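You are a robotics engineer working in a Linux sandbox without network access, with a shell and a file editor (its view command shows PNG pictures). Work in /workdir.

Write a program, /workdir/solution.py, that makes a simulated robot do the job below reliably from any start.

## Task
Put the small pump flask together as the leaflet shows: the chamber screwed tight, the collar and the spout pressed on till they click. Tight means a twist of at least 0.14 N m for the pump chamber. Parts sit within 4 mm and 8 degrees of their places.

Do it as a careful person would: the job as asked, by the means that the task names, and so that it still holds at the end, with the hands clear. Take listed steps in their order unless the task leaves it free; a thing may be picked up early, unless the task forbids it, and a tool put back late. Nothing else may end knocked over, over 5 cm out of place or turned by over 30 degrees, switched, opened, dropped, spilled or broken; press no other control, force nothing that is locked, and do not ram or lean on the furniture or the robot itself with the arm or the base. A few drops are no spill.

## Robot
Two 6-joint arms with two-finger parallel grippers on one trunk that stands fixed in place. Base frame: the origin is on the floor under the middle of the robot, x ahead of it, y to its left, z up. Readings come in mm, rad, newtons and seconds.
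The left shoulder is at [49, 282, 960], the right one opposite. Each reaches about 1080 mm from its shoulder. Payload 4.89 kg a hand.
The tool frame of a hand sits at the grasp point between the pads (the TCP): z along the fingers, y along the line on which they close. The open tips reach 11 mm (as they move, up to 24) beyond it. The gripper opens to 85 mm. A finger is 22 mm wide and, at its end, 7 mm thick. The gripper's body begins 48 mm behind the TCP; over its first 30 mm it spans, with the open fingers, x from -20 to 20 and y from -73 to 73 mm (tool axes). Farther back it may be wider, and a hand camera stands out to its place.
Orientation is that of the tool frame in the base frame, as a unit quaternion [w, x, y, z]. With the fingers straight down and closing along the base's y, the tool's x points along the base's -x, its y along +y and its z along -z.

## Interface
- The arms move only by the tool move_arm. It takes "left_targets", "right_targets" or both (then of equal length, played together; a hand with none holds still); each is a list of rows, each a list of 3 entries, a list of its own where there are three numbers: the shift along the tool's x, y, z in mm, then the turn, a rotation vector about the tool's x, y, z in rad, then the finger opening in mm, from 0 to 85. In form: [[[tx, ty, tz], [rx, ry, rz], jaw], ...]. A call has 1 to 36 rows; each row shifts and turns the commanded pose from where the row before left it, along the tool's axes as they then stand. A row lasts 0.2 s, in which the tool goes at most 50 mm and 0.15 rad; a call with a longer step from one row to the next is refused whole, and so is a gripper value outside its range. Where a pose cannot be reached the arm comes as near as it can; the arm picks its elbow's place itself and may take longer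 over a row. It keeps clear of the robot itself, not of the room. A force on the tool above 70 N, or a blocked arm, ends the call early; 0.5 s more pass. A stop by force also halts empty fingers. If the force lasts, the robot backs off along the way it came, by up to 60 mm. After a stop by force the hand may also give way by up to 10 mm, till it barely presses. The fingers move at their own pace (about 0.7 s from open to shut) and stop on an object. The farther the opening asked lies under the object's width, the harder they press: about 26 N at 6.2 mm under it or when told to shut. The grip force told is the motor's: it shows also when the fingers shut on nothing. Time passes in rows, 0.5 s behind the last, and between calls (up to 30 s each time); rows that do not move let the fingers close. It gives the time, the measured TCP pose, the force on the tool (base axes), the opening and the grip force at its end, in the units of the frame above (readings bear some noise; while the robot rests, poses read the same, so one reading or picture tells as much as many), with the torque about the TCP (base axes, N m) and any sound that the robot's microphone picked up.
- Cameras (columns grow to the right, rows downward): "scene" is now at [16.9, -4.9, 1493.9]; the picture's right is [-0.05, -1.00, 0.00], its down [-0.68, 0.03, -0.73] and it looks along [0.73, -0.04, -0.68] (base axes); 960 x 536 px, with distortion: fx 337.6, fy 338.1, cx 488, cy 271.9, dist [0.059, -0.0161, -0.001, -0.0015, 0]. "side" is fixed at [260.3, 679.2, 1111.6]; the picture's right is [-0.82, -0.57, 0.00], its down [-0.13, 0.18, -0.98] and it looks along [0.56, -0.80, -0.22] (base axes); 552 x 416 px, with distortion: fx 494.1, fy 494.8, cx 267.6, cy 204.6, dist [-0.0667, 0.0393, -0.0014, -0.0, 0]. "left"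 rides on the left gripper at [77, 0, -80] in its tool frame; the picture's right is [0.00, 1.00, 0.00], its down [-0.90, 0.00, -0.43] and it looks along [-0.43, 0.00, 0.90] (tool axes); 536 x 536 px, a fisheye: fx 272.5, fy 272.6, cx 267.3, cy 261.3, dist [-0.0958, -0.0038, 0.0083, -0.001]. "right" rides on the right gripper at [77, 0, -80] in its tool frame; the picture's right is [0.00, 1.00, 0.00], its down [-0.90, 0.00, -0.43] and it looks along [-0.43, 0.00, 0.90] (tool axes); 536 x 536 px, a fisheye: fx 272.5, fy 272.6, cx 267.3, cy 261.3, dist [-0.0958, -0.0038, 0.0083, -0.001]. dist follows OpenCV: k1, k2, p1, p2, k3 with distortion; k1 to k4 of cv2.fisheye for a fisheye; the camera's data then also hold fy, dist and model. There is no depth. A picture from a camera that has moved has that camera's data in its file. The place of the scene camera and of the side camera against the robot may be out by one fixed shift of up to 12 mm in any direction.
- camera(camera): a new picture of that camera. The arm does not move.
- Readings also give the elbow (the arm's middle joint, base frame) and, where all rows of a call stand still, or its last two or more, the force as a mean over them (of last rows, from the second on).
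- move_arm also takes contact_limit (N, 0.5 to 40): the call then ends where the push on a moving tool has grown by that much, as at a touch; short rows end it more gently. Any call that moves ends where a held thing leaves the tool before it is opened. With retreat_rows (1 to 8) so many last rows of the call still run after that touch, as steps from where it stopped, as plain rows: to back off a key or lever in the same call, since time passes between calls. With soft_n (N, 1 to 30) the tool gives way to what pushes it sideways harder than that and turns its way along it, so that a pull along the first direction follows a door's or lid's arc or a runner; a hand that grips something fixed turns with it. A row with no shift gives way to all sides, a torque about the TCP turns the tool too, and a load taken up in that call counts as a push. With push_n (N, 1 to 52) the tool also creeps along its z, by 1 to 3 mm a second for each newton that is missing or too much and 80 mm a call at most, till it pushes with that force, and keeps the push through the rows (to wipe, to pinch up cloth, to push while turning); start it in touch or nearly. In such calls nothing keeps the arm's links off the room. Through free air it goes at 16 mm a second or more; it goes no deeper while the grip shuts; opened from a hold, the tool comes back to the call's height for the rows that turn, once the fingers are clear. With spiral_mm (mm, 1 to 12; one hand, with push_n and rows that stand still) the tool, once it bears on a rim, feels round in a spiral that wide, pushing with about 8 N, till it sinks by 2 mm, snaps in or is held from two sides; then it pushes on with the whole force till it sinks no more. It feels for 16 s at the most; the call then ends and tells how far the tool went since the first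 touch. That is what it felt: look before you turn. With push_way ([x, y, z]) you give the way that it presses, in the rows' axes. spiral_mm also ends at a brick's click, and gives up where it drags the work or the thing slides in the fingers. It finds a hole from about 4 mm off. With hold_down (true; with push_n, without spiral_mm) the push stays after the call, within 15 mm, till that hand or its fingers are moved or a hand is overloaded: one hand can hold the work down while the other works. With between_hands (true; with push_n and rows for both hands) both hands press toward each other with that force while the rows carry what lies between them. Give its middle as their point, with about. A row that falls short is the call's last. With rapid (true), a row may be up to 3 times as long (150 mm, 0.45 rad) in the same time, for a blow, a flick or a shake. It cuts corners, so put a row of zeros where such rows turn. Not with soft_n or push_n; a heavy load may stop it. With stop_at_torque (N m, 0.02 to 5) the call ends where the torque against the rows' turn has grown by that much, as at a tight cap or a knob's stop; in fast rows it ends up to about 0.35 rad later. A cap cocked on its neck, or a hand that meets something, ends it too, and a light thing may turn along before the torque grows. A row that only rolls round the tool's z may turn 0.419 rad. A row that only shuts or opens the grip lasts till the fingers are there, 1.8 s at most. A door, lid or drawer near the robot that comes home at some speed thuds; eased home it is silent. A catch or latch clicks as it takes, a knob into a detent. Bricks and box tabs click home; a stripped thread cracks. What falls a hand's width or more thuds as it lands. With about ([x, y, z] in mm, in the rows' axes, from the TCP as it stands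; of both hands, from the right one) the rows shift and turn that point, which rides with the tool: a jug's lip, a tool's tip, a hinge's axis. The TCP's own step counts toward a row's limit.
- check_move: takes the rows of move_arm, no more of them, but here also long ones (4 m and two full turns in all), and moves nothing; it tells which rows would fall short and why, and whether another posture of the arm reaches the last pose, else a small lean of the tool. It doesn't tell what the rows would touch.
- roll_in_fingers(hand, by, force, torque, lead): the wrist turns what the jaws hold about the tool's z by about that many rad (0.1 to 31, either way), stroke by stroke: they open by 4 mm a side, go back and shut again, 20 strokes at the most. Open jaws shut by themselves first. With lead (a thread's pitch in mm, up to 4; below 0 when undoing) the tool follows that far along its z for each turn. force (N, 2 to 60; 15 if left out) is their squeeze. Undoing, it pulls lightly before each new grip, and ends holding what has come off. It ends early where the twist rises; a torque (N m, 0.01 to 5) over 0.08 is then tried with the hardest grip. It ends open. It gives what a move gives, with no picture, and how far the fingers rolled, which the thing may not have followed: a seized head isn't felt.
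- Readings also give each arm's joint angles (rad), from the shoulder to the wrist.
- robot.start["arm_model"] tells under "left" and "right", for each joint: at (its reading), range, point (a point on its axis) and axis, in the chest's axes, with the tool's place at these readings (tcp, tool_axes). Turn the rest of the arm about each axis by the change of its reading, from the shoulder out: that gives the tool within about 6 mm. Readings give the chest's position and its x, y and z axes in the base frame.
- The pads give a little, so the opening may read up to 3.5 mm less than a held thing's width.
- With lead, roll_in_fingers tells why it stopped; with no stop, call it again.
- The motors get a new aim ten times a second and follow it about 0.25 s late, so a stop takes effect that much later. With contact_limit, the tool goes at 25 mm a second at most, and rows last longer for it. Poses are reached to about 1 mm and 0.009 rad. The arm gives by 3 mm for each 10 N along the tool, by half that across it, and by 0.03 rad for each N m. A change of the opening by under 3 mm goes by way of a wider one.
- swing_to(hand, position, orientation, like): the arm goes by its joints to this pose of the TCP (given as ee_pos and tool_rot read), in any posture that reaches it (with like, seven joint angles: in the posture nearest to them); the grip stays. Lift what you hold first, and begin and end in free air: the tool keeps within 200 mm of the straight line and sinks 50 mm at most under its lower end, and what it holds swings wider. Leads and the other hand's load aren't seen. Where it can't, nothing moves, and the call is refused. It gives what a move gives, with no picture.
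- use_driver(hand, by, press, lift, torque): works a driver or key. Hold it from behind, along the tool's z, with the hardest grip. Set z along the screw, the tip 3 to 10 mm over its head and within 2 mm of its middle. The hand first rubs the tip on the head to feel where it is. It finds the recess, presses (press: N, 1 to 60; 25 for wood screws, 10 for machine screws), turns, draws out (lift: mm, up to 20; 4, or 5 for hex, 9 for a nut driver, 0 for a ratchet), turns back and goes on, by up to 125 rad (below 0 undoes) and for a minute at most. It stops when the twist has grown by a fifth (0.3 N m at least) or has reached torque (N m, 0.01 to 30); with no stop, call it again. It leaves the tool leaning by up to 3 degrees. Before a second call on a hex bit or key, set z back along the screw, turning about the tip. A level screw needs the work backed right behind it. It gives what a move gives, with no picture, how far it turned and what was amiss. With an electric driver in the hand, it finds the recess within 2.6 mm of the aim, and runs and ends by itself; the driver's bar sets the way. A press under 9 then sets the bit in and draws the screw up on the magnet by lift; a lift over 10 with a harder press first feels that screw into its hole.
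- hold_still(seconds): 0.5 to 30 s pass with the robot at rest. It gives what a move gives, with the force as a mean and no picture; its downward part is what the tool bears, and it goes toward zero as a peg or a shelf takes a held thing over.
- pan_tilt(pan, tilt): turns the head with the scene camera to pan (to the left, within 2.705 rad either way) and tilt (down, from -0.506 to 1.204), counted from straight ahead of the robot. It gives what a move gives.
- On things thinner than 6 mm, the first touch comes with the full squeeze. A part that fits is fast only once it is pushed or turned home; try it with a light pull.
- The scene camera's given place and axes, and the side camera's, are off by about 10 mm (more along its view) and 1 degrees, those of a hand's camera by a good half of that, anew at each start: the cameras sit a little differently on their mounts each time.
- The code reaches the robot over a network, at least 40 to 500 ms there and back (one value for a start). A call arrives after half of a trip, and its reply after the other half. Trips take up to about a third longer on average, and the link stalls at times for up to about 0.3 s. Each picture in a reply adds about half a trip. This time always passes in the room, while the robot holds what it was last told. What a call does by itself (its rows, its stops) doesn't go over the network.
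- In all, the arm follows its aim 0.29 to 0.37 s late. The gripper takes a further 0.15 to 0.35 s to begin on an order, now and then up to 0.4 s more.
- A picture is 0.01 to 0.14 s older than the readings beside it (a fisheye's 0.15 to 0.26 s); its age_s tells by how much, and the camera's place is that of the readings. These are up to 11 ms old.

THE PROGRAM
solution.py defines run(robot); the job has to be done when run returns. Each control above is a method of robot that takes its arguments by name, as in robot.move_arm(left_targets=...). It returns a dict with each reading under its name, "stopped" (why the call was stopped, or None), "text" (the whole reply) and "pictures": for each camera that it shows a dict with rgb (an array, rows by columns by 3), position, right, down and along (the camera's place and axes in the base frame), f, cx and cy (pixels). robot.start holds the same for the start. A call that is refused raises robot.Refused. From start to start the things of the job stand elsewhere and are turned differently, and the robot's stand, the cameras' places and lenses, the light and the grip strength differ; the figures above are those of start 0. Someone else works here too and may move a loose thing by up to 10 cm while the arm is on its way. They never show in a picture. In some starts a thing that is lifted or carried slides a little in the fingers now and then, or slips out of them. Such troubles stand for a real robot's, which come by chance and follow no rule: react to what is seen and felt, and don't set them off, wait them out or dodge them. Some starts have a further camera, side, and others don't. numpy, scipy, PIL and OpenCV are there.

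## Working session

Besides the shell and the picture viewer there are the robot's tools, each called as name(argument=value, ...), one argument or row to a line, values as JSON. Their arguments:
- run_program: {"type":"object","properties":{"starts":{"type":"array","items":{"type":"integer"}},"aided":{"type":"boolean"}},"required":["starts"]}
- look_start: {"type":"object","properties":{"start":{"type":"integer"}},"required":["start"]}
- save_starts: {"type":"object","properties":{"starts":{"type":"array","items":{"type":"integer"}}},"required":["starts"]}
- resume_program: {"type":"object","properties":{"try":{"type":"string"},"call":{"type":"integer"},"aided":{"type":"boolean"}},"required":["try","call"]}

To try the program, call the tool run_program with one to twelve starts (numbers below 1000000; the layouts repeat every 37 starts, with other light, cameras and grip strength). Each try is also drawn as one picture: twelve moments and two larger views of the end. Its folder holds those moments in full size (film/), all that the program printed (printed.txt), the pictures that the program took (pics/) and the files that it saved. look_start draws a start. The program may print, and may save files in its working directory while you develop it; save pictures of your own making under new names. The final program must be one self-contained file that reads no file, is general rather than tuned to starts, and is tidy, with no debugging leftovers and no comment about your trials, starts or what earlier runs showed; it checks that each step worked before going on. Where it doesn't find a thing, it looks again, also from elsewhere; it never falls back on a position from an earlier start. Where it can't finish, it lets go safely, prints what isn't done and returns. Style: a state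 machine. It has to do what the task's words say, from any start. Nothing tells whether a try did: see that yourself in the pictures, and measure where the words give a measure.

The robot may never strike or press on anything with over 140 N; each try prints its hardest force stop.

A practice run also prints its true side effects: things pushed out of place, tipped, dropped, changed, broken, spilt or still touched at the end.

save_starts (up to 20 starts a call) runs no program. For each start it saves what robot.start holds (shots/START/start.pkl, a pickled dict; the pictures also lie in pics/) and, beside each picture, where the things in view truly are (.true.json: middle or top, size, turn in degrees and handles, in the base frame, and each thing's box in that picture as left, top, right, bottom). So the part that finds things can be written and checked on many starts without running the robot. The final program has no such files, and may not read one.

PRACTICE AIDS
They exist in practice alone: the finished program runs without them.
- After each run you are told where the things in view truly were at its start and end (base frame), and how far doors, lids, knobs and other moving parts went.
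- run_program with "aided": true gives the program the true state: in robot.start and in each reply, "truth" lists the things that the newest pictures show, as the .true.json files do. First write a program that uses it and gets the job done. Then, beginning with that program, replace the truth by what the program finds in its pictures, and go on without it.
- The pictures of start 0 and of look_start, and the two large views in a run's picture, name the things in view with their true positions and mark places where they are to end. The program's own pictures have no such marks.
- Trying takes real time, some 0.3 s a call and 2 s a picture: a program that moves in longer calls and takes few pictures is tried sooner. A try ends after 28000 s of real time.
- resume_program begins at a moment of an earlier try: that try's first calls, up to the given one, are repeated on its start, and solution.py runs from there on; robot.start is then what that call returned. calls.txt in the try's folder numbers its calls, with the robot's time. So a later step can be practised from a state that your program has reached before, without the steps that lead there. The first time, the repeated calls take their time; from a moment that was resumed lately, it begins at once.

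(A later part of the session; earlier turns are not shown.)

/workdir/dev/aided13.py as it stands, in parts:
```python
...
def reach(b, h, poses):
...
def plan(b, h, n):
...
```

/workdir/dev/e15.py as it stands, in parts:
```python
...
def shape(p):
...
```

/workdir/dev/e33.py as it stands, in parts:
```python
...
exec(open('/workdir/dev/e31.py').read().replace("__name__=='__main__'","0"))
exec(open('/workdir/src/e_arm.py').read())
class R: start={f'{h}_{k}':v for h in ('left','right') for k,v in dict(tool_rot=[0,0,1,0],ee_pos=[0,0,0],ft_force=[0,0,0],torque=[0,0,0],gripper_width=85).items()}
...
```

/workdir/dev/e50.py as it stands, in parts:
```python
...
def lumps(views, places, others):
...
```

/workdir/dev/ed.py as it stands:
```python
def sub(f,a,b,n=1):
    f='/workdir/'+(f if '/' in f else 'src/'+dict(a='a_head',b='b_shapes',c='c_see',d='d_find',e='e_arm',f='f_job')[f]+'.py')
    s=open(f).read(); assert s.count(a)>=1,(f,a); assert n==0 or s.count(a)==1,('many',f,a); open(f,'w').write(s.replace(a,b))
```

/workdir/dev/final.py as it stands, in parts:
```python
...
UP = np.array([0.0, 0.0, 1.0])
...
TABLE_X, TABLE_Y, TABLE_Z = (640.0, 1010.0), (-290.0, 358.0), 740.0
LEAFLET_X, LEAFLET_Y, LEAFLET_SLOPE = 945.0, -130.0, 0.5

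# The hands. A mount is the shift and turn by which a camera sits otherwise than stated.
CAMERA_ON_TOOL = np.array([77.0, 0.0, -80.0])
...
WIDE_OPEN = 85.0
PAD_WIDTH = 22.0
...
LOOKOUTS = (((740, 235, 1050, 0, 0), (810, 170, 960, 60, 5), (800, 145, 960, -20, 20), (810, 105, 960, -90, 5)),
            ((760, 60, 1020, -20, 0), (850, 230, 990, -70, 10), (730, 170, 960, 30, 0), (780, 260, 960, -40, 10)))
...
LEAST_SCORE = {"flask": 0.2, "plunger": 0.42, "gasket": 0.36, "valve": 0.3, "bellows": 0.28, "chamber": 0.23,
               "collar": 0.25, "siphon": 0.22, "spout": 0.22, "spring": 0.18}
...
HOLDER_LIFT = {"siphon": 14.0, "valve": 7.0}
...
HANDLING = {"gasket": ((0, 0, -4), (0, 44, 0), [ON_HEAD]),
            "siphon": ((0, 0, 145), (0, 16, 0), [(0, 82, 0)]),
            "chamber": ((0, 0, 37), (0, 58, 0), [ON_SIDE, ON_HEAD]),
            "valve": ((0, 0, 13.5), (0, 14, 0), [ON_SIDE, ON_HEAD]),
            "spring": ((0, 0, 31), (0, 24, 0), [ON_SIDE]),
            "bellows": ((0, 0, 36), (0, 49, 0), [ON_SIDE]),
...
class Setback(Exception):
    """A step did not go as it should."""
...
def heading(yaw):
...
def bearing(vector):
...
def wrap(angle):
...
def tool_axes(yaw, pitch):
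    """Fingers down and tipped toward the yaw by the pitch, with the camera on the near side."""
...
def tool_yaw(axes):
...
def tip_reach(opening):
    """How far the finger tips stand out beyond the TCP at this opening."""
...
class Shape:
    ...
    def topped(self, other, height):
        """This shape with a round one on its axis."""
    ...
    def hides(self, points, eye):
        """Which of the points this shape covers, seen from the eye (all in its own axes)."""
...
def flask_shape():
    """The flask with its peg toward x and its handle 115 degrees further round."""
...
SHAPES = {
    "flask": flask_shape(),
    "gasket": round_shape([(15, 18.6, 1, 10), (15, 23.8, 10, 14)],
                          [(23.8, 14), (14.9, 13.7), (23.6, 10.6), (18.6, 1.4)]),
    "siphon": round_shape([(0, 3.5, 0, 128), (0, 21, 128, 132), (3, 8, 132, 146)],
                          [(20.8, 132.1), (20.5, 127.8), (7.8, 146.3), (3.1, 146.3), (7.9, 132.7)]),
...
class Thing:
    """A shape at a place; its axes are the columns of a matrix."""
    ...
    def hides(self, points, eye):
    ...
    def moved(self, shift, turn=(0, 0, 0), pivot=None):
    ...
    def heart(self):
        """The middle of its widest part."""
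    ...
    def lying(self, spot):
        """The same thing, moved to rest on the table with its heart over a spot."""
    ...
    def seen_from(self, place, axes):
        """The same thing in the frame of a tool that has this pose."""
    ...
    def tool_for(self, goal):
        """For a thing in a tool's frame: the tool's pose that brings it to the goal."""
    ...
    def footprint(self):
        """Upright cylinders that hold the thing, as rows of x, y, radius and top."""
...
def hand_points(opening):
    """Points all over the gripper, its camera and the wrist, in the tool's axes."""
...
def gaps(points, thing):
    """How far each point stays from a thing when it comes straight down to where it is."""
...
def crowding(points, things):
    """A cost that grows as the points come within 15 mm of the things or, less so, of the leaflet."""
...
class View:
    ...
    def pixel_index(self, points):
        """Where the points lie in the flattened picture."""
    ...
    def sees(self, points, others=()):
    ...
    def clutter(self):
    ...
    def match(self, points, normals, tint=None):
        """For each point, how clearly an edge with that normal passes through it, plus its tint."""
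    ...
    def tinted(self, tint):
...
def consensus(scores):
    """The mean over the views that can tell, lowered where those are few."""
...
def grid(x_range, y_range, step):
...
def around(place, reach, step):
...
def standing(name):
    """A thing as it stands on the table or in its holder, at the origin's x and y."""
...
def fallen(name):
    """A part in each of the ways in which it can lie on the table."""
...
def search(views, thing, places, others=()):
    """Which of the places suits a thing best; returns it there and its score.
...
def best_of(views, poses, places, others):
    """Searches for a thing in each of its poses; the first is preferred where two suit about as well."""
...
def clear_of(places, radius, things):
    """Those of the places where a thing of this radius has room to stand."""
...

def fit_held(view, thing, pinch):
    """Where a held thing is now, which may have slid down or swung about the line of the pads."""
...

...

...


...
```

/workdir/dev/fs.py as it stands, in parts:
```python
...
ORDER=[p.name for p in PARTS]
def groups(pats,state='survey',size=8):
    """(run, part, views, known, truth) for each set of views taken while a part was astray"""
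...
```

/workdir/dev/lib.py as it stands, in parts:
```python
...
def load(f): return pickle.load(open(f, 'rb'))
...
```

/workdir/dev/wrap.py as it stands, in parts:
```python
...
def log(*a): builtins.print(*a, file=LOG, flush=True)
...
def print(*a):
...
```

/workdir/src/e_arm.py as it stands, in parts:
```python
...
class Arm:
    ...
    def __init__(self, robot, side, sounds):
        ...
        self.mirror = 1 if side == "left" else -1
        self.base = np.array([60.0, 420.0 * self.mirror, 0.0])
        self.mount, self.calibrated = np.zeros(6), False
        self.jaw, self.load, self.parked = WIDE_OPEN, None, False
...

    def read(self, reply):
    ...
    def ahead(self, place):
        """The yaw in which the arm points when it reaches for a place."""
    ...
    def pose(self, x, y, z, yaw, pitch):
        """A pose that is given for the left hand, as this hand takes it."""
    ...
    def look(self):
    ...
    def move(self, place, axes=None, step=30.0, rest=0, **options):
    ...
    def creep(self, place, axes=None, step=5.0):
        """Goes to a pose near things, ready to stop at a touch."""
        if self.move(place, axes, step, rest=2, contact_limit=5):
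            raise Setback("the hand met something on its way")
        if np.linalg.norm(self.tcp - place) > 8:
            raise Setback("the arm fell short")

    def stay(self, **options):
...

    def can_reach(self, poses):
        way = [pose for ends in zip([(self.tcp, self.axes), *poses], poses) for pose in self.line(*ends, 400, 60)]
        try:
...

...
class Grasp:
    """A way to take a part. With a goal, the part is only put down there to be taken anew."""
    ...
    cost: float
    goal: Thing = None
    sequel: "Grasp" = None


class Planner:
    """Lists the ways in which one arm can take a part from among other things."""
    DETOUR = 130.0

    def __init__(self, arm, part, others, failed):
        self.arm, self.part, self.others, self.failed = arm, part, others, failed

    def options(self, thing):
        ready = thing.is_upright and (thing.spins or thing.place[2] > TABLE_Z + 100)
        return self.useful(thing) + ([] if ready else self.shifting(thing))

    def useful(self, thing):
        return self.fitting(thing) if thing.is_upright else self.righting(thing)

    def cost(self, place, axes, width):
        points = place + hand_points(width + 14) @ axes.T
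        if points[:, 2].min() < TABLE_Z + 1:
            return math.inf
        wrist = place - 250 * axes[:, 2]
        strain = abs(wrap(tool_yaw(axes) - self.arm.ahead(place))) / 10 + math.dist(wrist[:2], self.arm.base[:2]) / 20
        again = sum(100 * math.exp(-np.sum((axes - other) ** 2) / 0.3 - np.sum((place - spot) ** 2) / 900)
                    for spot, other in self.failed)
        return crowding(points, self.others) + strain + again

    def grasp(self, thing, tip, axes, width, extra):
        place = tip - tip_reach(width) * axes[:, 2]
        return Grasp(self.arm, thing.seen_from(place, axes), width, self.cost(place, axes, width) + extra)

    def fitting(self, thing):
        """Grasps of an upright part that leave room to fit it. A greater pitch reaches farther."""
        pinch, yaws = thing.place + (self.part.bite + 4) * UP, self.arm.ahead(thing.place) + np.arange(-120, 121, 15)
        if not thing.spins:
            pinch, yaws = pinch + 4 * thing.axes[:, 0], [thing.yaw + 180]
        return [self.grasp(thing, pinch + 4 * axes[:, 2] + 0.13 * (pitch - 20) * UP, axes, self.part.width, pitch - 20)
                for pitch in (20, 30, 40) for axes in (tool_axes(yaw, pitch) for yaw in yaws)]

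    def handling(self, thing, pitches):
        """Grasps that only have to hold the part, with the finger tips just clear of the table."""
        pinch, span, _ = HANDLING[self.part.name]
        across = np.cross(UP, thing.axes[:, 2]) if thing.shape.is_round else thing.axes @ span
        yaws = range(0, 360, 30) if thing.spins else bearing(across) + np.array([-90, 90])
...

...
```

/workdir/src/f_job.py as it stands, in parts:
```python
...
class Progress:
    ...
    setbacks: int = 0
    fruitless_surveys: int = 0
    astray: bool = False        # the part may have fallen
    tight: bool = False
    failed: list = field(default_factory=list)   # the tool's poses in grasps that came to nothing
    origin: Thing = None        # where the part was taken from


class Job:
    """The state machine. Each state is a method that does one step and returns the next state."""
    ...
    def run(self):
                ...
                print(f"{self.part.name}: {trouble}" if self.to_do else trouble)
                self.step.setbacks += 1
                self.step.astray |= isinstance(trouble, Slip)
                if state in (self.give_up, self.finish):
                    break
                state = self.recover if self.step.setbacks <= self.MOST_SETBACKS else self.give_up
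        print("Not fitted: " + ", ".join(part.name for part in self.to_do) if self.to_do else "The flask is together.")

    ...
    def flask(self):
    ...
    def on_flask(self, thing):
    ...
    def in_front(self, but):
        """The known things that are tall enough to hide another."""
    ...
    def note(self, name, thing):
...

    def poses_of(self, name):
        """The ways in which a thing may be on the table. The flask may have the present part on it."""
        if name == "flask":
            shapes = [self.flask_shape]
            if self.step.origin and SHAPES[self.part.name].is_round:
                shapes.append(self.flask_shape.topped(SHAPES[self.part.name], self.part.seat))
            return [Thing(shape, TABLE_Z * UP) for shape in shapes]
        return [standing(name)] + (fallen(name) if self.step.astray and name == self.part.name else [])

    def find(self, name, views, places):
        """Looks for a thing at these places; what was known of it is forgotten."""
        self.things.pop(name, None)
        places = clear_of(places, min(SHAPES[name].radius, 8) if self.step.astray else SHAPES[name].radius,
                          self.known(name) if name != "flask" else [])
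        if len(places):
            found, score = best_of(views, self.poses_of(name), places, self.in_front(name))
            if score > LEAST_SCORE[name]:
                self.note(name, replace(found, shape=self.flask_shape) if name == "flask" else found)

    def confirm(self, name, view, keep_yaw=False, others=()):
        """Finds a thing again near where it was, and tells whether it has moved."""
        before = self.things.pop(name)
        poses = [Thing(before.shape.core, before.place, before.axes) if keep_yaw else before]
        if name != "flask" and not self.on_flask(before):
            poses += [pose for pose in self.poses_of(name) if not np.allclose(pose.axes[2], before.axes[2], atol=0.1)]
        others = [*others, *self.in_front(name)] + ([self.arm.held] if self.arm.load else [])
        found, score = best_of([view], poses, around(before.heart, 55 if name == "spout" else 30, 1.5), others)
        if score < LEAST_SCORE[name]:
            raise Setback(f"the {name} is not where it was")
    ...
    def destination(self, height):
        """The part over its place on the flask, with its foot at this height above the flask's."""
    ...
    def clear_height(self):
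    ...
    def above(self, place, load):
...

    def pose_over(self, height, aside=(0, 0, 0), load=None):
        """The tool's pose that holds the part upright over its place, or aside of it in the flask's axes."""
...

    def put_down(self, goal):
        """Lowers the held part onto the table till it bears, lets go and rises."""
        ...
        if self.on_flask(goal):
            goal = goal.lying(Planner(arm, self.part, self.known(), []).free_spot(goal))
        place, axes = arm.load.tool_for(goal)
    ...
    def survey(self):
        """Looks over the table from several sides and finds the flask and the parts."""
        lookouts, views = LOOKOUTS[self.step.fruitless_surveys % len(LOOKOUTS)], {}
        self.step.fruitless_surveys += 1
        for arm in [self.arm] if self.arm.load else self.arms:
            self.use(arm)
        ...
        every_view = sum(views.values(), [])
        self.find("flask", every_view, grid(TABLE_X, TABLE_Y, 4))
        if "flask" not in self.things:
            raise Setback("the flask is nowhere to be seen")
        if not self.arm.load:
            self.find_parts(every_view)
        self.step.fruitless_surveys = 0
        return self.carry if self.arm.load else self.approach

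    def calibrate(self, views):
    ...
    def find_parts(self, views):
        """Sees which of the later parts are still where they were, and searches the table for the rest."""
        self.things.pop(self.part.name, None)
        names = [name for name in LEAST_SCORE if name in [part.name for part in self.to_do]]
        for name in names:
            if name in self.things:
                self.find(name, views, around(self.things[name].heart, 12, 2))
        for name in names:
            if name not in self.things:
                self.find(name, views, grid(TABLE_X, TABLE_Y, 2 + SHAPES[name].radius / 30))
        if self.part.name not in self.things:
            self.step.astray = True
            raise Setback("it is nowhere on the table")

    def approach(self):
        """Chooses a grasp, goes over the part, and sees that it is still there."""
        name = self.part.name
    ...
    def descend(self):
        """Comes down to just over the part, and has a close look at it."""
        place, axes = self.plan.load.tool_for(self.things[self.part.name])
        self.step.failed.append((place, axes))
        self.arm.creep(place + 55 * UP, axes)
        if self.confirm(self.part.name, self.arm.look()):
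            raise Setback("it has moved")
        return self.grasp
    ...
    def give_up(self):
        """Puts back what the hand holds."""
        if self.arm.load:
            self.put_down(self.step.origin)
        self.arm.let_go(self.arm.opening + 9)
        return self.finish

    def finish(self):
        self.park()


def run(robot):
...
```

View /workdir/v/s1.png

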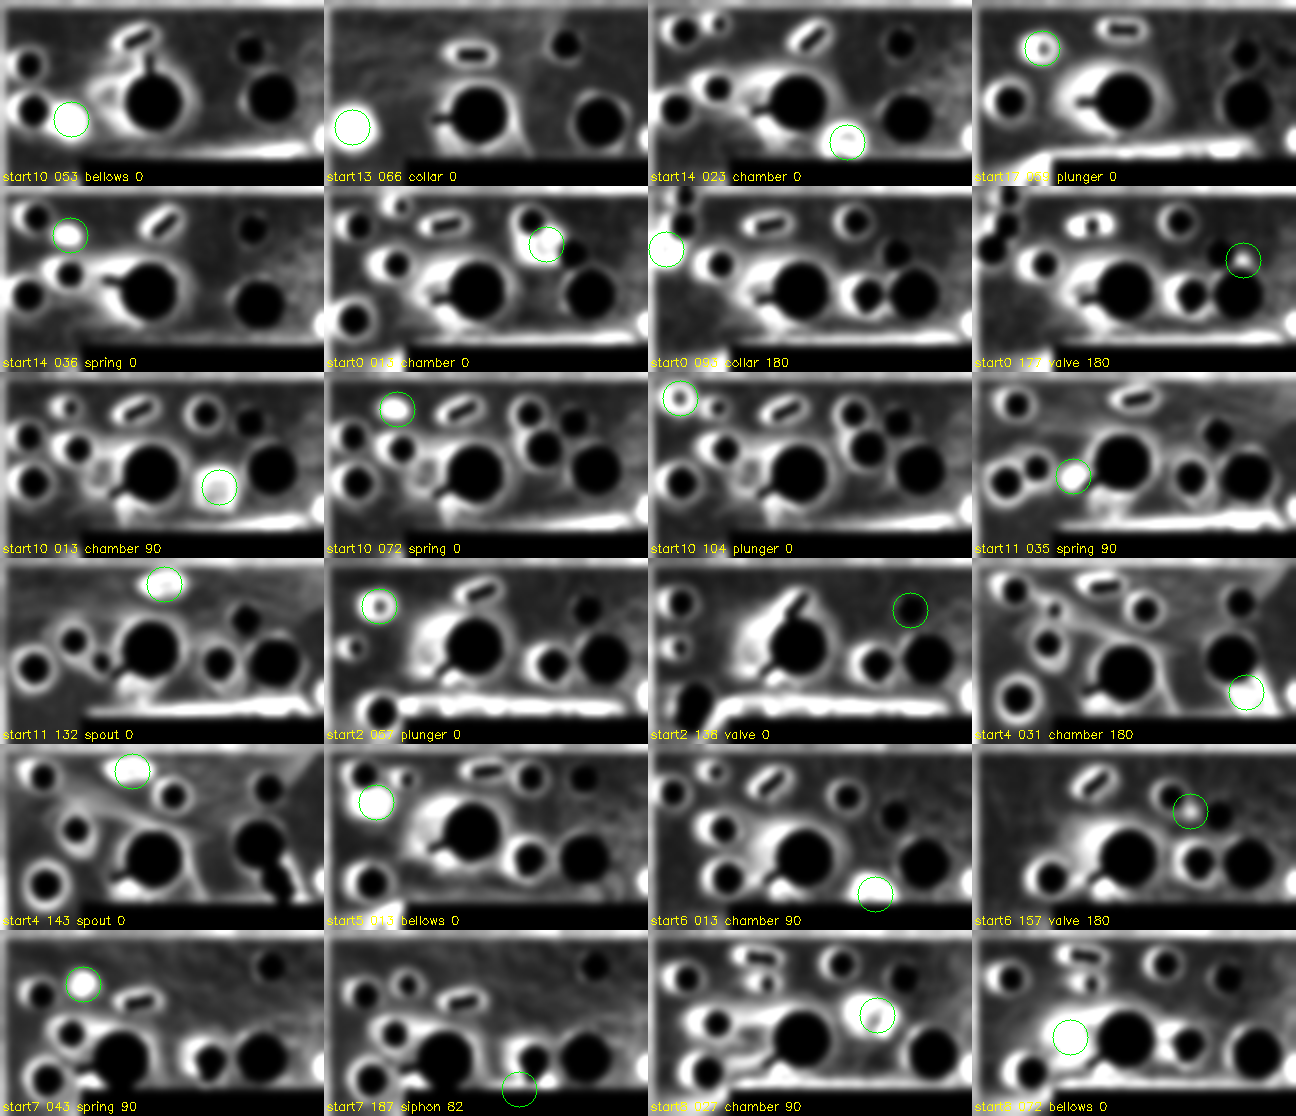

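```bash
cd /workdir; export OMP_NUM_THREADS=1; cat > dev/e51.py <<'P'
exec(open('/workdir/dev/fs.py').read())
import warnings; warnings.simplefilter('ignore')
D=[]
G=grid(TABLE_X,TABLE_Y,4); spots = G.reshape(-1, 3) + (TABLE_Z + 8) * UP
for run,n,part,V,known,t in groups(['017','019','021','022']):
    if t['tilt']<10 and t['centre'][2]>820: continue
    sh=G.shape[:2]; tint=SHAPES[part].tint
    D.append(dict(name=(run,n,part,t['tilt']),c=np.array([*t['centre'][:2],0]),part=part,
      seen=np.array([(v.sees(spots,known)&(np.linalg.norm(spots-v.eye,axis=1)<450)).reshape(sh) for v in V]),
      cl=np.array([v.clutter[v.pixel_index(spots)].reshape(sh) for v in V]),
      ti=np.array([(v.tinted(tint)[v.pixel_index(spots)].clip(0,1) if tint else spots[:,0]*0).reshape(sh) for v in V])))
pickle.dump(D,open('dev/lumps.pk','wb'))
P
python dev/e51.py; cat > dev/e52.py <<'P'
exec(open('/workdir/dev/fs.py').read())
import warnings; warnings.simplefilter('ignore')
D=pickle.load(open('dev/lumps.pk','rb')); G=grid(TABLE_X,TABLE_Y,4)
def ev(er,mode,sig,show=False):
    ranks=[];ds=[]
    for d in D:
        seen=np.array([cv2.erode(s.astype(np.uint8),np.ones((er,er)))>0 for s in d['seen']]); val=d['cl']+d['ti']
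        if mode=='min': m=np.where(seen,val,9).min(0); m[m>5]=0
        elif mode=='cons': m=consensus(np.where(seen,val,np.nan))
        elif mode=='geo': m=np.exp(np.where(seen,np.log(val+.01),0).sum(0)/np.maximum(seen.sum(0),1))*seen.sum(0)/(seen.sum(0)+.5)
        m=m*((G[...,0]<LEAFLET_X+10)|(G[...,1]<LEAFLET_Y))*(G[...,1]<340)
        s=sig*SHAPES[d['part']].radius/4
        m=cv2.GaussianBlur(m,(0,0),s,borderType=cv2.BORDER_CONSTANT)
        peaks=[]; mm=m.copy()
        for k in range(8):
            p=G.reshape(-1,3)[mm.argmax()]; peaks.append((p,mm.max())); mm[np.linalg.norm(G-p,axis=2)<35]=0
        dd=[np.linalg.norm(p-d['c']) for p,_ in peaks]; r=[k for k in range(8) if dd[k]<(80 if d['part']=='siphon' else 30)]
        ranks.append(r[0] if r else 9)
        if r and d['part']!='siphon': ds.append(dd[r[0]])
        if show and ranks[-1]>1: print(d['name'],d['c'],ranks[-1],[p[:2] for p,_ in peaks[:3]])
    print(er,mode,sig,np.bincount(ranks,minlength=10),np.percentile(ds,[50,90]).round())
for er in (3,5):
  for mode in ('min','cons','geo'):
    for sig in (0.5,0.8): ev(er,mode,sig)
ev(3,'geo',0.8,True)
P
python dev/e52.py
```

```text
3 min 0.5 [38  6  6  2  2  0  1  0  0  4] [16. 26.]
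3 min 0.8 [43  4  3  2  1  0  2  1  0  3] [ 9. 21.]
3 cons 0.5 [46  6  3  1  1  0  0  0  0  2] [13. 24.]
3 cons 0.8 [48  6  1  2  0  0  0  0  0  2] [ 6. 24.]
3 geo 0.5 [45  6  1  4  1  0  0  0  0  2] [12. 23.]
3 geo 0.8 [47  6  1  2  1  0  0  0  0  2] [ 6. 24.]
5 min 0.5 [37  8  7  0  0  2  0  1  0  4] [16. 25.]
5 min 0.8 [45  4  2  3  0  0  0  1  0  4] [ 9. 21.]
5 cons 0.5 [45  7  2  3  0  0  0  0  0  2] [12. 25.]
5 cons 0.8 [47  6  2  2  0  0  0  0  0  2] [ 6. 23.]
5 geo 0.5 [45  6  0  6  0  0  0  0  0  2] [12. 23.]
5 geo 0.8 [46  7  0  3  1  0  0  0  0  2] [ 6. 23.]
('017_start10', '080', 'spout', 0) [716. -16.   0.] 2 [array([724., -46.]), array([772.,  -6.]), array([700., -18.])]
('021_start11', '132', 'spout', 0) [692.  39.   0.] 3 [array([936., 262.]), array([692.,   6.]), array([932., 226.])]
('021_start2', '138', 'valve', 0) [744. 235.   0.] 9 [array([940.,  46.]), array([ 932., -122.]), array([772., -50.])]
('021_start5', '052', 'spout', 0) [691. -20.   0.] 4 [array([692., -50.]), array([764., -54.]), array([ 976., -162.])]
('021_start7', '187', 'siphon', 82) [959. 100.   0.] 3 [array([880.,  82.]), array([832., -98.]), array([ 932., -126.])]
('021_start8', '088', 'plunger', 0) [1028. -159.    0.] 9 [array([920., -42.]), array([808., -58.]), array([ 988., -166.])]
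3 geo 0.8 [47  6  1  2  1  0  0  0  0  2] [ 6. 24.]
```

```bash
cd /workdir; export OMP_NUM_THREADS=1; cat > dev/e53.py <<'P'
exec(open('/workdir/dev/fs.py').read())
def stretch(mirror, place, axes):
    wrist = place - 142 * axes[:, 2] - (60, 420 * mirror, 960)
    across = heading(bearing(wrist) + mirror * math.degrees(math.asin(134 / math.hypot(*wrist[:2]))) + 90)
    link = np.cross(axes[:, 2], across)
    return np.linalg.norm(wrist - (wrist @ across) * across - 100 * link / np.linalg.norm(link))
print(stretch(1,np.array([646.4,240.1,1058.9]),tool_axes(0,0)), np.linalg.norm(np.array([556.5-49.3,374.5-282.4,341])-np.dot([556.5-49.3,374.5-282.4,341],[0.0772,0.997,0])*np.array([0.0772,0.997,0])))
print(stretch(1,np.array([859.8,18.6,955.3]),tool_axes(-26,1)), stretch(-1,np.array([841.3,-150.9,983.4]),tool_axes(19,13)),stretch(-1,np.array([839.1,-151.6,994.2]),tool_axes(19,13)))
mx=[]
for f in glob.glob('runs/02[12]_*/log.txt'):
    for l in open(f):
        m=re.match(r'  #\d+ \[\d+\] ([lr]) .*?(\[[^\]]*\]) y(-?\d+) p(\d+) ',l)
        if m:
            s=stretch(1 if m[1]=='l' else -1,np.array(eval(m[2])),tool_axes(int(m[3]),int(m[4])))
            if int(m[4])<45: mx.append((s,'out of reach' in l))
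mx=np.array(mx); print(np.percentile(mx[mx[:,1]==0,0],[50,90,99,99.9,100]), np.percentile(mx[mx[:,1]==1,0],[0,10,50,90,100]))
for p in (-55,-45,0,20,35):
    print(p,[[int(stretch(-1,np.array([x,-150,z]),tool_axes(20+y,p))) for y in (0,60,90,120,180,-120,-90,-60)] for x,z in ((720,770),(850,770),(850,1030))])
P
python dev/e53.py
```

```text
553.7092778489243 604.0356575001588
793.9510627286769 699.5749549237889 699.5223149777222
[690.64 773.85 804.1  839.5  840.42] [593.23 629.91 699.57 837.6  840.45]
-55 [[761, 689, 623, 596, 557, 565, 617, 693], [884, 804, 738, 711, 675, 691, 746, 821], [914, 828, 744, 696, 651, 688, 767, 850]]
-45 [[731, 671, 618, 586, 550, 565, 610, 672], [854, 787, 734, 703, 669, 691, 738, 799], [887, 813, 746, 699, 658, 698, 762, 831]]
0 [[602, 602, 602, 602, 602, 602, 602, 602], [725, 725, 725, 725, 725, 725, 725, 725], [754, 754, 754, 754, 754, 754, 754, 754]]
20 [[564, 579, 602, 628, 656, 630, 606, 585], [686, 705, 728, 754, 779, 751, 727, 706], [701, 728, 757, 787, 814, 780, 751, 725]]
35 [[550, 568, 606, 653, 701, 653, 613, 582], [671, 694, 733, 780, 824, 772, 730, 700], [671, 709, 759, 812, 859, 800, 748, 707]]
```

```bash
cd /workdir; export OMP_NUM_THREADS=1; sed -i 's/142 \*/242 */' dev/e53.py; python dev/e53.py
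```

```text
603.9652012955526 604.0356575001588
815.2928848374479 703.7893112486275 705.3051712583135
[686.82 768.62 805.45 815.97 875.41] [576.66 617.04 720.69 829.85 880.59]
-55 [[844, 747, 637, 553, 458, 520, 633, 745], [967, 856, 745, 665, 579, 651, 764, 875], [1009, 897, 774, 674, 578, 677, 806, 919]]
-45 [[804, 719, 628, 549, 462, 525, 620, 716], [927, 830, 738, 662, 585, 656, 751, 846], [976, 878, 777, 687, 603, 694, 800, 897]]
0 [[602, 602, 602, 602, 602, 602, 602, 602], [725, 725, 725, 725, 725, 725, 725, 725], [788, 788, 788, 788, 788, 788, 788, 788]]
20 [[521, 560, 604, 649, 694, 652, 609, 567], [645, 687, 731, 775, 816, 770, 727, 686], [697, 745, 792, 837, 878, 829, 783, 739]]
35 [[478, 536, 611, 688, 761, 691, 619, 551], [602, 666, 741, 817, 884, 806, 732, 667], [636, 714, 796, 873, 940, 859, 780, 706]]
```

```bash
cd /workdir; export OMP_NUM_THREADS=1; cat > dev/e54.py <<'P'
exec(open('/workdir/dev/fs.py').read())
# nearest unobstructed picture of each part in each fallen pose
best={}
for f in sorted(glob.glob('runs/021_*/*.pkl')+glob.glob('runs/019_start7/*.pkl')+glob.glob('runs/017_start18/*.pkl')+glob.glob('runs/022_start44/06*.pkl')):
    p=load(f); tr=p['truth']; eye=np.array(p['position']); al=np.array(p['along'])
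    for n in ORDER:
        t=tr.get(n)
        if t and t['tilt']>60 and 740<t['centre'][2]<790:
            d=np.array(t['centre'])-eye; r=np.linalg.norm(d)
            if d@al/r>0.7 and d@np.array(p['down'])/r<0.12: best.setdefault((n,t['tilt']>150),[]).append((r,f))
pickle.dump(best,open('dev/best.pk','wb'))
for k,v in best.items(): v.sort(); print(k,[(int(r),f[5:-4]) for r,f in v[:3]])
P
python dev/e54.py
```

```text
('collar', False) [(286, '021_start2/141_valve_survey'), (288, '021_start2/106_collar_survey'), (288, '021_start2/118_collar_survey')]
('gasket', True) [(282, '019_start7/035_gasket_survey'), (283, '019_start7/057_gasket_survey'), (283, '019_start7/025_gasket_survey')]
('spring', False) [(96, '021_start7/115_bellows_grasp'), (104, '021_start7/103_bellows_grasp'), (127, '021_start11/091_bellows_grasp')]
('collar', True) [(156, '021_start0/112_collar_descend'), (161, '021_start0/146_collar_descend'), (271, '021_start0/122_collar_approach')]
('spout', False) [(157, '021_start0/170_spout_descend'), (274, '021_start0/169_spout_approach'), (280, '021_start0/163_spout_survey')]
('valve', True) [(280, '021_start0/193_valve_survey'), (280, '021_start0/203_valve_survey'), (280, '021_start0/213_valve_survey')]
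('chamber', False) [(120, '021_start10/163_siphon_descend'), (148, '021_start6/036_chamber_descend'), (162, '021_start10/022_chamber_descend')]
('bellows', True) [(169, '021_start10/097_bellows_descend'), (266, '021_start10/156_siphon_survey'), (266, '021_start10/138_siphon_survey')]
('siphon', False) [(84, '021_start10/164_siphon_grasp'), (136, '021_start10/163_siphon_descend'), (218, '021_start10/166_siphon_descend')]
('bellows', False) [(167, '021_start11/102_bellows_descend'), (266, '021_start11/095_bellows_survey'), (270, '021_start11/094_bellows_survey')]
('spout', True) [(285, '021_start11/174_spout_approach'), (300, '021_start11/172_spout_survey'), (300, '021_start11/162_spout_survey')]
('chamber', True) [(226, '021_start4/087_spring_descend'), (265, '021_start8/108_siphon_grasp'), (277, '021_start8/079_bellows_survey')]
('valve', False) [(159, '021_start4/228_valve_descend'), (164, '021_start6/169_valve_descend'), (264, '021_start4/223_valve_survey')]
```

```bash
cd /workdir; PYTHONPATH=dev python - <<'P'
from ed import sub
import re
# ---- arm
sub('a', '''# The hands. A mount''', '''# The arms: where the left one starts, the lengths in its wrist, and how far its two long links reach.
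SHOULDER = np.array([60.0, 420.0, 960.0])
WRIST_ASIDE, WRIST_LINK, WRIST_TO_TCP, FULL_STRETCH = 134.0, 100.0, 242.0, 814.0

# The hands. A mount''')
sub('e', '''        self.base = np.array([60.0, 420.0 * self.mirror, 0.0])
''', '''        self.base = SHOULDER * (1, self.mirror, 1)
''')
sub('e', '''    def can_reach(self, poses):
        way =''', '''    def is_long_enough(self, place, axes):
        wrist = place - WRIST_TO_TCP * axes[:, 2] - self.base
        across = heading(bearing(wrist) + self.mirror * math.degrees(WRIST_ASIDE / math.hypot(*wrist[:2])) + 90)
        link = np.cross(axes[:, 2], across)
        return np.linalg.norm(wrist - wrist @ across * across - WRIST_LINK * link / np.linalg.norm(link)) < FULL_STRETCH

    def can_reach(self, poses):
        way =''')
s=open('src/e_arm.py').read()
i=s.index('class Planner:')
s=s[:i]+'''class Planner:
    """Lists the ways in which one arm can get at a part among other things, from above the ceiling."""
    DETOUR = 60.0
    HOPELESS = 1200.0

    def __init__(self, arm, part, others, ceiling, failed=()):
        self.arm, self.part, self.others, self.ceiling, self.failed = arm, part, others, ceiling, failed

    def cost(self, place, axes, width):
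        points = place + hand_points(width + 14) @ axes.T
        if points[:, 2].min() < TABLE_Z + 1 or not all(self.arm.is_long_enough(np.append(place[:2], height), axes)
                                                       for height in (place[2], self.ceiling)):
            return math.inf
        wrist = place - 250 * axes[:, 2]
        strain = abs(wrap(tool_yaw(axes) - self.arm.ahead(place))) / 10 + math.dist(wrist[:2], self.arm.base[:2]) / 20
        again = sum(100 * math.exp(-np.sum((axes - other) ** 2) / 0.3 - np.sum((place - spot) ** 2) / 900)
                    for spot, other in self.failed)
        return crowding(points, self.others) + strain + again

    def lookouts(self, spot):
        """Poses on three sides from which the camera has a near and free view of a spot on the table."""
        spot = np.append(spot[:2], TABLE_Z + 15)

        def cost(pose):
            eye = pose[0] + pose[1] @ CAMERA_ON_TOOL
            hidden = any(other.hides(spot[None], eye)[0] for other in self.others)
            return self.cost(*pose, 70) + 200 * hidden + math.dist(eye, spot) / 2

        heights = np.arange(max(60, SHAPES[self.part.name].height + 35), 300, 45)
        sides = [[(spot + height * UP, tool_axes(self.arm.ahead(spot) + middle + turn, 20))
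                  for height in heights for turn in (-30, 0, 30)] for middle in (-80, 0, 80)]
        return [pose for pose in (min(side, key=cost) for side in sides) if cost(pose) < 500]

    def grasps(self, thing):
        """All grasps of the part: to fit it, to raise it from its side or head, or to lay it elsewhere."""
        if thing.is_upright and (thing.spins or thing.place[2] > TABLE_Z + 100):
            return self.fitting(thing)
        grasps = self.relayed(self.handling(thing, (0, 20)), thing)
        if thing.is_upright:
            return grasps + self.fitting(thing)
        for grasp, raised in self.raising(thing):
            cannot_stand = raised.is_upright and self.part.name in HOLDER_LIFT
            grasps += [grasp] if cannot_stand else self.relayed([grasp], raised, -2 * self.DETOUR)
        return grasps

    def grasp(self, thing, tip, axes, width, extra=0):
        place = tip - tip_reach(width) * axes[:, 2]
        return Grasp(self.arm, thing.seen_from(place, axes), width, self.cost(place, axes, width) + extra)

    def fitting(self, thing):
        """Grasps of an upright part that leave room to fit it. A greater pitch reaches farther."""
        pinch, yaws = thing.place + (self.part.bite + 4) * UP, self.arm.ahead(thing.place) + np.arange(-120, 121, 15)
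        if not thing.spins:
            pinch, yaws = pinch + 4 * thing.axes[:, 0], [thing.yaw + 180]
        return [self.grasp(thing, pinch + 4 * axes[:, 2] + 0.13 * (pitch - 20) * UP, axes, self.part.width, pitch - 20)
                for pitch in (20, 30, 40) for axes in (tool_axes(yaw, pitch) for yaw in yaws)]

    def handling(self, thing, pitches):
        """Grasps that only have to hold the part, with the finger tips just clear of the table."""
        pinch, span, _ = HANDLING[self.part.name]
        across = np.cross(UP, thing.axes[:, 2]) if thing.shape.is_round else thing.axes @ span
        yaws = range(0, 360, 30) if thing.spins else bearing(across) + np.array([-90, 90])
        grasps = []
        for axes in (tool_axes(yaw, pitch) for yaw in yaws for pitch in pitches):
            tip = thing.place + thing.axes @ pinch + 6 * axes[:, 2]
            tip[2] = max(tip[2], TABLE_Z + 2.5 + PAD_WIDTH / 2 * abs(axes[2, 0]))
            grasps.append(self.grasp(thing, tip, axes, max(span)))
        return [grasp for grasp in grasps if grasp.cost < self.HOPELESS]

    def raising(self, thing):
        """Low grasps from which a quarter turn of the hand brings the part more upright, and the part after it."""
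        pairs = [(grasp, thing.moved(0, -90 * grasp.load.tool_for(thing)[1][:, 1]))
                 for grasp in self.handling(thing, (-55, -62))]
        better = [pair for pair in pairs if pair[1].axes[2, 2] > thing.axes[2, 2] + 0.5]
        return sorted(better, key=lambda pair: pair[0].cost)[:3]

    def relayed(self, grasps, thing, bonus=0):
        """These grasps, each with the turns in which it can put the thing down at a free spot to be taken anew."""
        spot, relayed = self.free_spot(thing), []
        for turn in range(0, 360, 30) if grasps else ():
            goal = thing.moved(0, (0, 0, turn)).lying(spot)
            extra = self.DETOUR + bonus + self.cost_of_next(goal) + crowding(goal.footprint[:, (0, 1, 3)], self.others)
            for grasp in grasps:
                place, axes = grasp.load.tool_for(goal)
                cost = grasp.cost + extra + self.cost(place + 5 * UP, axes, grasp.width)
                relayed.append(replace(grasp, goal=goal, cost=cost))
        return relayed

    def cost_of_next(self, thing):
        """What the next grasp would cost that brings a part further, if it lay like this."""
        if thing.is_upright and thing.spins:
            return 0
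        grasps = self.fitting(thing) if thing.is_upright else [grasp for grasp, _ in self.raising(thing)]
        return min([math.inf, *(grasp.cost for grasp in grasps)])

    def free_spot(self, thing):
        """A place well inside the table, near the thing and far from the others."""
        margin = 55 + thing.shape.height / 2
        spots = grid((TABLE_X[0] + margin, 860), (TABLE_Y[0] + margin, 280), 15).reshape(-1, 3)
        room = np.min([gaps(spots, other) - other.shape.height / 4 for other in self.others], 0)
        way = sum(np.linalg.norm((spots - place)[:, :2], axis=1) for place in (thing.heart, self.arm.base))
        return spots[np.argmax(room.clip(None, 90) - way / 12)]
'''
s=s.replace('''    goal: Thing = None
    sequel: "Grasp" = None
''','''    goal: Thing = None
''')
open('src/e_arm.py','w').write(s)
P
grep -n "plan " runs/0{17,19,22}_*/log.txt | grep -i goal | cut -c1-170 | head -30
```

```text
runs/019_start7/log.txt:108:   plan right [ 775.5 -103.9  767.1] y-180 p-55 cost 207 goal [692.6  79.6 764. ] y128 [ 0.8  0.6 -0. ]
runs/019_start7/log.txt:164:   plan right [ 776.3 -104.   767.1] y-180 p-55 cost 307 goal [692.6  79.6 764. ] y128 [ 0.8  0.6 -0. ]
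runs/019_start7/log.txt:220:   plan right [ 778.  -111.   767.1] y-150 p-55 cost 385 goal [692.6  79.6 764. ] y-52 [0.8 0.6 0. ]
runs/019_start7/log.txt:276:   plan right [ 795.5 -115.6  767.1] y-60 p-55 cost 406 goal [692.6  79.6 764. ] y-52 [0.8 0.6 0. ]
runs/019_start7/log.txt:287:   plan right [ 796.  -115.6  767.1] y-60 p-55 cost 404 goal [692.6  79.6 764. ] y-52 [0.8 0.6 0. ]
runs/019_start7/log.txt:342:   plan left [782.6 -93.  767.1] y-240 p-55 cost 422 goal [691.3  92.5 764. ] y63 [ 0.9 -0.5  0. ]
runs/019_start7/log.txt:401:   plan right [ 775.7 -104.5  767.1] y-180 p-55 cost 423 goal [692.6  79.6 764. ] y128 [ 0.8  0.6 -0. ]
runs/019_start7/log.txt:412:   plan right [ 776.  -104.9  767.1] y-180 p-55 cost 423 goal [692.6  79.6 764. ] y128 [ 0.8  0.6 -0. ]
runs/019_start7/log.txt:470:   plan right [ 777.6 -111.   767.1] y-150 p-55 cost 496 goal [692.6  79.6 764. ] y-52 [0.8 0.6 0. ]
runs/019_start7/log.txt:526:   plan right [ 795.1 -115.7  767.1] y-60 p-55 cost 505 goal [692.6  79.6 764. ] y-52 [0.8 0.6 0. ]
runs/019_start7/log.txt:582:   plan left [782.3 -93.4 767.1] y-240 p-55 cost 522 goal [691.3  92.5 764. ] y63 [ 0.9 -0.5  0. ]
runs/022_start44/log.txt:447:   plan right [779.  -13.5 766.8] y12 p20 cost 174 goal [705.5 -74.5 740. ] y162 [0. 0. 1.]
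runs/022_start50/log.txt:453:   plan right [744.    6.1 766.8] y-1 p20 cost 173 goal [ 705.5 -119.5  740. ] y179 [0. 0. 1.]
runs/022_start52/log.txt:459:   plan right [682.3  40.2 766.8] y22 p20 cost 167 goal [ 705.5 -164.5  740. ] y-128 [0. 0. 1.]
runs/022_start52/log.txt:502:   plan right [686.6  41.9 767.5] y20 p-0 cost 216 goal [ 705.5 -164.5  740. ] y-160 [0. 0. 1.]
runs/022_start53/log.txt:451:   plan right [733.4 -39.7 766.8] y12 p20 cost 168 goal [ 705.5 -149.5  740. ] y162 [0. 0. 1.]
```

```bash
cd /workdir; PYTHONPATH=dev python - <<'P'
from ed import sub
sub('e','''        if self.move(place, axes, step, rest=2, contact_limit=5):
            raise Setback("the hand met something on its way")
        if np.linalg.norm(self.tcp - place) > 8:
            raise Setback("the arm fell short")
''','''        touched = self.move(place, axes, step, rest=2, contact_limit=5)
        if math.dist(self.tcp, place) > (3.5 if touched else 8):
            raise Setback("the hand met something on its way" if touched else "the arm fell short")
''')
sub('d','''def fit_held(''','''def lumps(views, shape, places, others, count=4):
    """Those places of a 4 mm grid where something of about this size stands out most from the table."""
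    spots, maps = places.reshape(-1, 3) + (TABLE_Z + 8) * UP, []
    for view in views:
        pixels = view.pixel_index(spots)
        seen = view.sees(spots, others) & (np.linalg.norm(spots - view.eye, axis=1) < 450)
        seen = cv2.erode(seen.reshape(places.shape[:2]).astype(np.uint8), None).ravel()
        odd = view.clutter[pixels] + (view.tinted(shape.tint)[pixels].clip(0, 1) if shape.tint else 0)
        maps.append(np.where(seen, odd, np.nan))
    odd = consensus(maps) * on_open_table(spots)
    odd = cv2.GaussianBlur(odd.reshape(places.shape[:2]), (0, 0), shape.radius / 5, borderType=cv2.BORDER_CONSTANT)
    found = []
    for _ in range(count):
        found.append(spots[odd.argmax()] * (1, 1, 0))
        odd[np.linalg.norm(places - found[-1], axis=2) < 35] = 0
    return found


def on_open_table(places):
    x, y, _ = places.T
    back = np.where(y > LEAFLET_Y, LEAFLET_X + 10, TABLE_X[1])
    return (TABLE_X[0] < x) & (x < back) & (TABLE_Y[0] < y) & (y < TABLE_Y[1] - 18)


def fit_held(''')
sub('f','''    origin: Thing = None        # where the part was taken from
''','''    origin: Thing = None        # where the part was taken from
    spot: np.ndarray = None     # where it is likely to lie, if it is astray
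    empty: list = field(default_factory=list)    # spots where it was looked for in vain
''')
sub('f','''                self.step.astray |= isinstance(trouble, Slip)
''','''                if isinstance(trouble, Slip):
                    self.step.astray, self.step.spot = True, self.arm.tcp
''')
sub('f','''    def poses_of(self, name):
        """The ways in which a thing may be on the table. The flask may have the present part on it."""
        if name == "flask":
            shapes = [self.flask_shape]
            if self.step.origin and SHAPES[self.part.name].is_round:
                shapes.append(self.flask_shape.topped(SHAPES[self.part.name], self.part.seat))
            return [Thing(shape, TABLE_Z * UP) for shape in shapes]
        return [standing(name)] + (fallen(name) if self.step.astray and name == self.part.name else [])

    def find(self, name, views, places):
        """Looks for a thing at these places; what was known of it is forgotten."""
        self.things.pop(name, None)
        places = clear_of(places, min(SHAPES[name].radius, 8) if self.step.astray else SHAPES[name].radius,
                          self.known(name) if name != "flask" else [])
        if len(places):
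            found, score = best_of(views, self.poses_of(name), places, self.in_front(name))
            if score > LEAST_SCORE[name]:
                self.note(name, replace(found, shape=self.flask_shape) if name == "flask" else found)

    def confirm(self, name, view, keep_yaw=False, others=()):
        """Finds a thing again near where it was, and tells whether it has moved."""
        before = self.things.pop(name)
        poses = [Thing(before.shape.core, before.place, before.axes) if keep_yaw else before]
        if name != "flask" and not self.on_flask(before):
            poses += [pose for pose in self.poses_of(name) if not np.allclose(pose.axes[2], before.axes[2], atol=0.1)]
        others = [*others, *self.in_front(name)] + ([self.arm.held] if self.arm.load else [])
        found, score = best_of([view], poses, around(before.heart, 55 if name == "spout" else 30, 1.5), others)
''','''    def find_flask(self, views):
        """Looks for the flask all over the table. It may have the present part on it."""
        self.things.pop("flask", None)
        shapes = [self.flask_shape]
        if self.step.origin and SHAPES[self.part.name].is_round:
            shapes.append(self.flask_shape.topped(SHAPES[self.part.name], self.part.seat))
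        poses = [Thing(shape, TABLE_Z * UP) for shape in shapes]
        found, score = best_of(views, poses, grid(TABLE_X, TABLE_Y, 4), self.in_front("flask"))
        if score > LEAST_SCORE["flask"]:
            self.note("flask", replace(found, shape=self.flask_shape))

    def find(self, name, views, places):
        """Looks for an upright part at these places; what was known of it is forgotten."""
        self.things.pop(name, None)
        places = clear_of(places, SHAPES[name].radius, self.known(name))
        if len(places):
            found, score = search(views, standing(name), places, self.in_front(name))
            if score > LEAST_SCORE[name]:
                self.note(name, found)

    def find_astray(self, views, places):
        """The likeliest pose of the present part, in its holder or at any lump among the places, and its score."""
        name, empty = self.part.name, self.step.empty
        spots = lumps(views, SHAPES[name], places, self.known(name), 3 + len(empty))
        spots = [spot for spot in spots if all(math.dist(spot[:2], other[:2]) > 30 for other in empty)][:3]
        near = clear_of(np.vstack([around(spot, 27, 3) for spot in spots]), 6, self.known(name))
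        if name not in self.holders:
            return best_of(views, [standing(name), *fallen(name)], near, self.in_front(name))
        return max(search(views, standing(name), around(self.holders[name].place, 12, 2), self.in_front(name)),
                   best_of(views, fallen(name), near, self.in_front(name)), key=lambda find: find[1])

    def confirm(self, name, view, keep_yaw=False, others=()):
        """Finds a thing again near where it was, and tells whether it has moved."""
        before = self.things.pop(name)
        pose = Thing(before.shape.core, before.place, before.axes) if keep_yaw else before
        others = [*others, *self.in_front(name)] + ([self.arm.held] if self.arm.load else [])
        found, score = search([view], pose, around(before.heart, 55 if name == "spout" else 30, 1.5), others)
''')
s=open('src/f_job.py').read()
s=s.replace('self.find("flask", every_view, grid(TABLE_X, TABLE_Y, 4))','self.find_flask(every_view)')
i=s.index('    def pose_over('); j=s.index('    def put_down(')
s=s[:i]+'''    def pose_over(self, height, aside=(0, 0, 0), grasp=None):
        """The tool's pose that holds the part upright over its place, or aside of it in the flask's axes."""
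        arm, load = (grasp.arm, grasp.load) if grasp else (self.arm, self.arm.load)
        goal = self.destination(height).moved(self.flask.axes @ aside)
        if goal.spins:
            goal = goal.moved(0, (0, 0, arm.ahead(goal.place) - tool_yaw(load.tool_for(goal)[1])))
        return load.tool_for(goal)

    def planner(self, arm, others):
        return Planner(arm, self.part, others, self.clear_height() + 25, self.step.failed)

    def choose_grasp(self):
        """The cheapest grasp of either hand for which the part and where it goes are within reach."""
        thing = self.things[self.part.name]
        others = [] if self.on_flask(thing) else self.known(self.part.name)
        grasps = [grasp for arm in self.arms for grasp in self.planner(arm, others).grasps(thing)
                  if grasp.cost < Planner.HOPELESS]
        for grasp in sorted(grasps, key=lambda grasp: grasp.cost - 3 * (grasp.arm is self.arm))[:80]:
            place, axes = grasp.load.tool_for(thing)
            way = [(self.above(place, grasp.load), axes), (place, axes),
                   grasp.load.tool_for(grasp.goal) if grasp.goal else
                   self.pose_over(self.clear_height() - TABLE_Z + 12, grasp=grasp)]
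            if all(grasp.arm.is_long_enough(*pose) for pose in way):
                self.use(grasp.arm)
                if self.arm.can_reach(way):
                    return grasp
        raise Setback("neither hand reaches it")

'''+s[j:]
open('src/f_job.py','w').write(s)
sub('f','''Planner(arm, self.part, self.known(), []).free_spot(goal))''','''self.planner(arm, self.known()).free_spot(goal))''')
sub('f','''        if not self.arm.load:
            self.find_parts(every_view)
        self.step.fruitless_surveys = 0
        return self.carry if self.arm.load else self.approach
''','''        if self.arm.load:
            return self.carry
        self.find_parts(every_view)
        if self.part.name in self.things:
            return self.approach
        self.step.astray = True
        self.step.spot = self.find_astray(every_view, grid(TABLE_X, TABLE_Y, 4))[0].heart
        return self.examine
''')
sub('f','''        lookouts, views = LOOKOUTS[self.step.fruitless_surveys % len(LOOKOUTS)], {}
        self.step.fruitless_surveys += 1
''','''        lookouts, views = LOOKOUTS[self.step.surveys % len(LOOKOUTS)], {}
        self.step.surveys += 1
''')
sub('f','''    fruitless_surveys: int = 0
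''','''    surveys: int = 0
''')
sub('f','''        """Sees which of the later parts are still where they were, and searches the table for the rest."""
        self.things.pop(self.part.name, None)
        names = [name for name in LEAST_SCORE if name in [part.name for part in self.to_do]]
''','''        """Sees which of the later parts are still where they were, and searches the table for the rest."""
        self.things.pop(self.part.name, None)
        parts = self.to_do[1:] if self.step.astray else self.to_do
        names = [name for name in LEAST_SCORE if name in [part.name for part in parts]]
''')
sub('f','''        if self.part.name not in self.things:
            self.step.astray = True
            raise Setback("it is nowhere on the table")

''','''
    def examine(self):
        """Looks closely, from three sides, at the spot where the part may lie, and sees how it lies."""
        name, spot, views = self.part.name, self.step.spot, []
        self.step.spot = None
        self.things.pop(name, None)
        self.use(self.arms[int(spot[1] > 0)])
        self.arm.jaw = WIDE_OPEN
        for pose in self.planner(self.arm, self.known(name)).lookouts(spot):
            self.travel(*pose)
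            self.arm.creep(*pose)
            views.append(self.arm.look())
        found, score = self.find_astray(views, around(spot, 120, 4)) if views else (None, 0)
        if score < 0.8 * LEAST_SCORE[name]:
            self.step.empty.append(spot)
            raise Setback("it does not lie where it was looked for")
        if math.dist(found.heart[:2], spot[:2]) > 50:
            self.step.spot = found.heart
            raise Setback("it lies farther off")
        self.things[name] = found
        return self.approach

''')
sub('f','''        if name not in self.things:
            return self.survey
        for _ in range(3):
            self.plan = self.choose_grasp()
            self.arm.jaw = self.plan.width + (9 if self.on_flask(self.things[name]) else 14)
            self.travel(*self.plan.load.tool_for(self.things[name]))
            if not self.confirm(name, self.arm.look()):
''','''        if name not in self.things:
            return self.survey
        for _ in range(3):
            thing, self.plan = self.things[name], self.choose_grasp()
            self.arm.jaw = self.plan.width + (9 if self.on_flask(thing) else 14)
            self.travel(*self.plan.load.tool_for(thing))
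            if not thing.is_upright or not self.confirm(name, self.arm.look()):
''')
sub('f','''        """Comes down to just over the part, and has a close look at it."""
        place, axes = self.plan.load.tool_for(self.things[self.part.name])
        self.step.failed.append((place, axes))
        self.arm.creep(place + 55 * UP, axes)
        if self.confirm(self.part.name, self.arm.look()):
''','''        """Comes down to just over the part, and has a close look at it unless it has just been examined."""
        thing = self.things[self.part.name]
        place, axes = self.plan.load.tool_for(thing)
        self.step.failed.append((place, axes))
        self.arm.creep(place + 55 * UP, axes)
        if thing.is_upright and self.confirm(self.part.name, self.arm.look()):
''')
sub('f','''        self.step.setbacks += 1
        return self.approach if self.step.setbacks <= self.MOST_SETBACKS else self.give_up
''','''        self.step.setbacks += 1
        self.step.spot = self.things[self.part.name].heart
        if self.step.setbacks > self.MOST_SETBACKS:
            return self.give_up
        return self.examine if self.step.astray else self.approach
''')
sub('f','''        if name in self.things:
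            return self.approach if self.on_flask(self.things[name]) else self.survey
        return self.inspect if self.step.origin else self.survey
''','''        if name in self.things and self.on_flask(self.things[name]):
            return self.approach
        if name not in self.things and self.step.at_flask:
            return self.inspect
        return self.examine if self.step.astray and self.step.spot is not None else self.survey
''')
P
```

```text
(no output)
```

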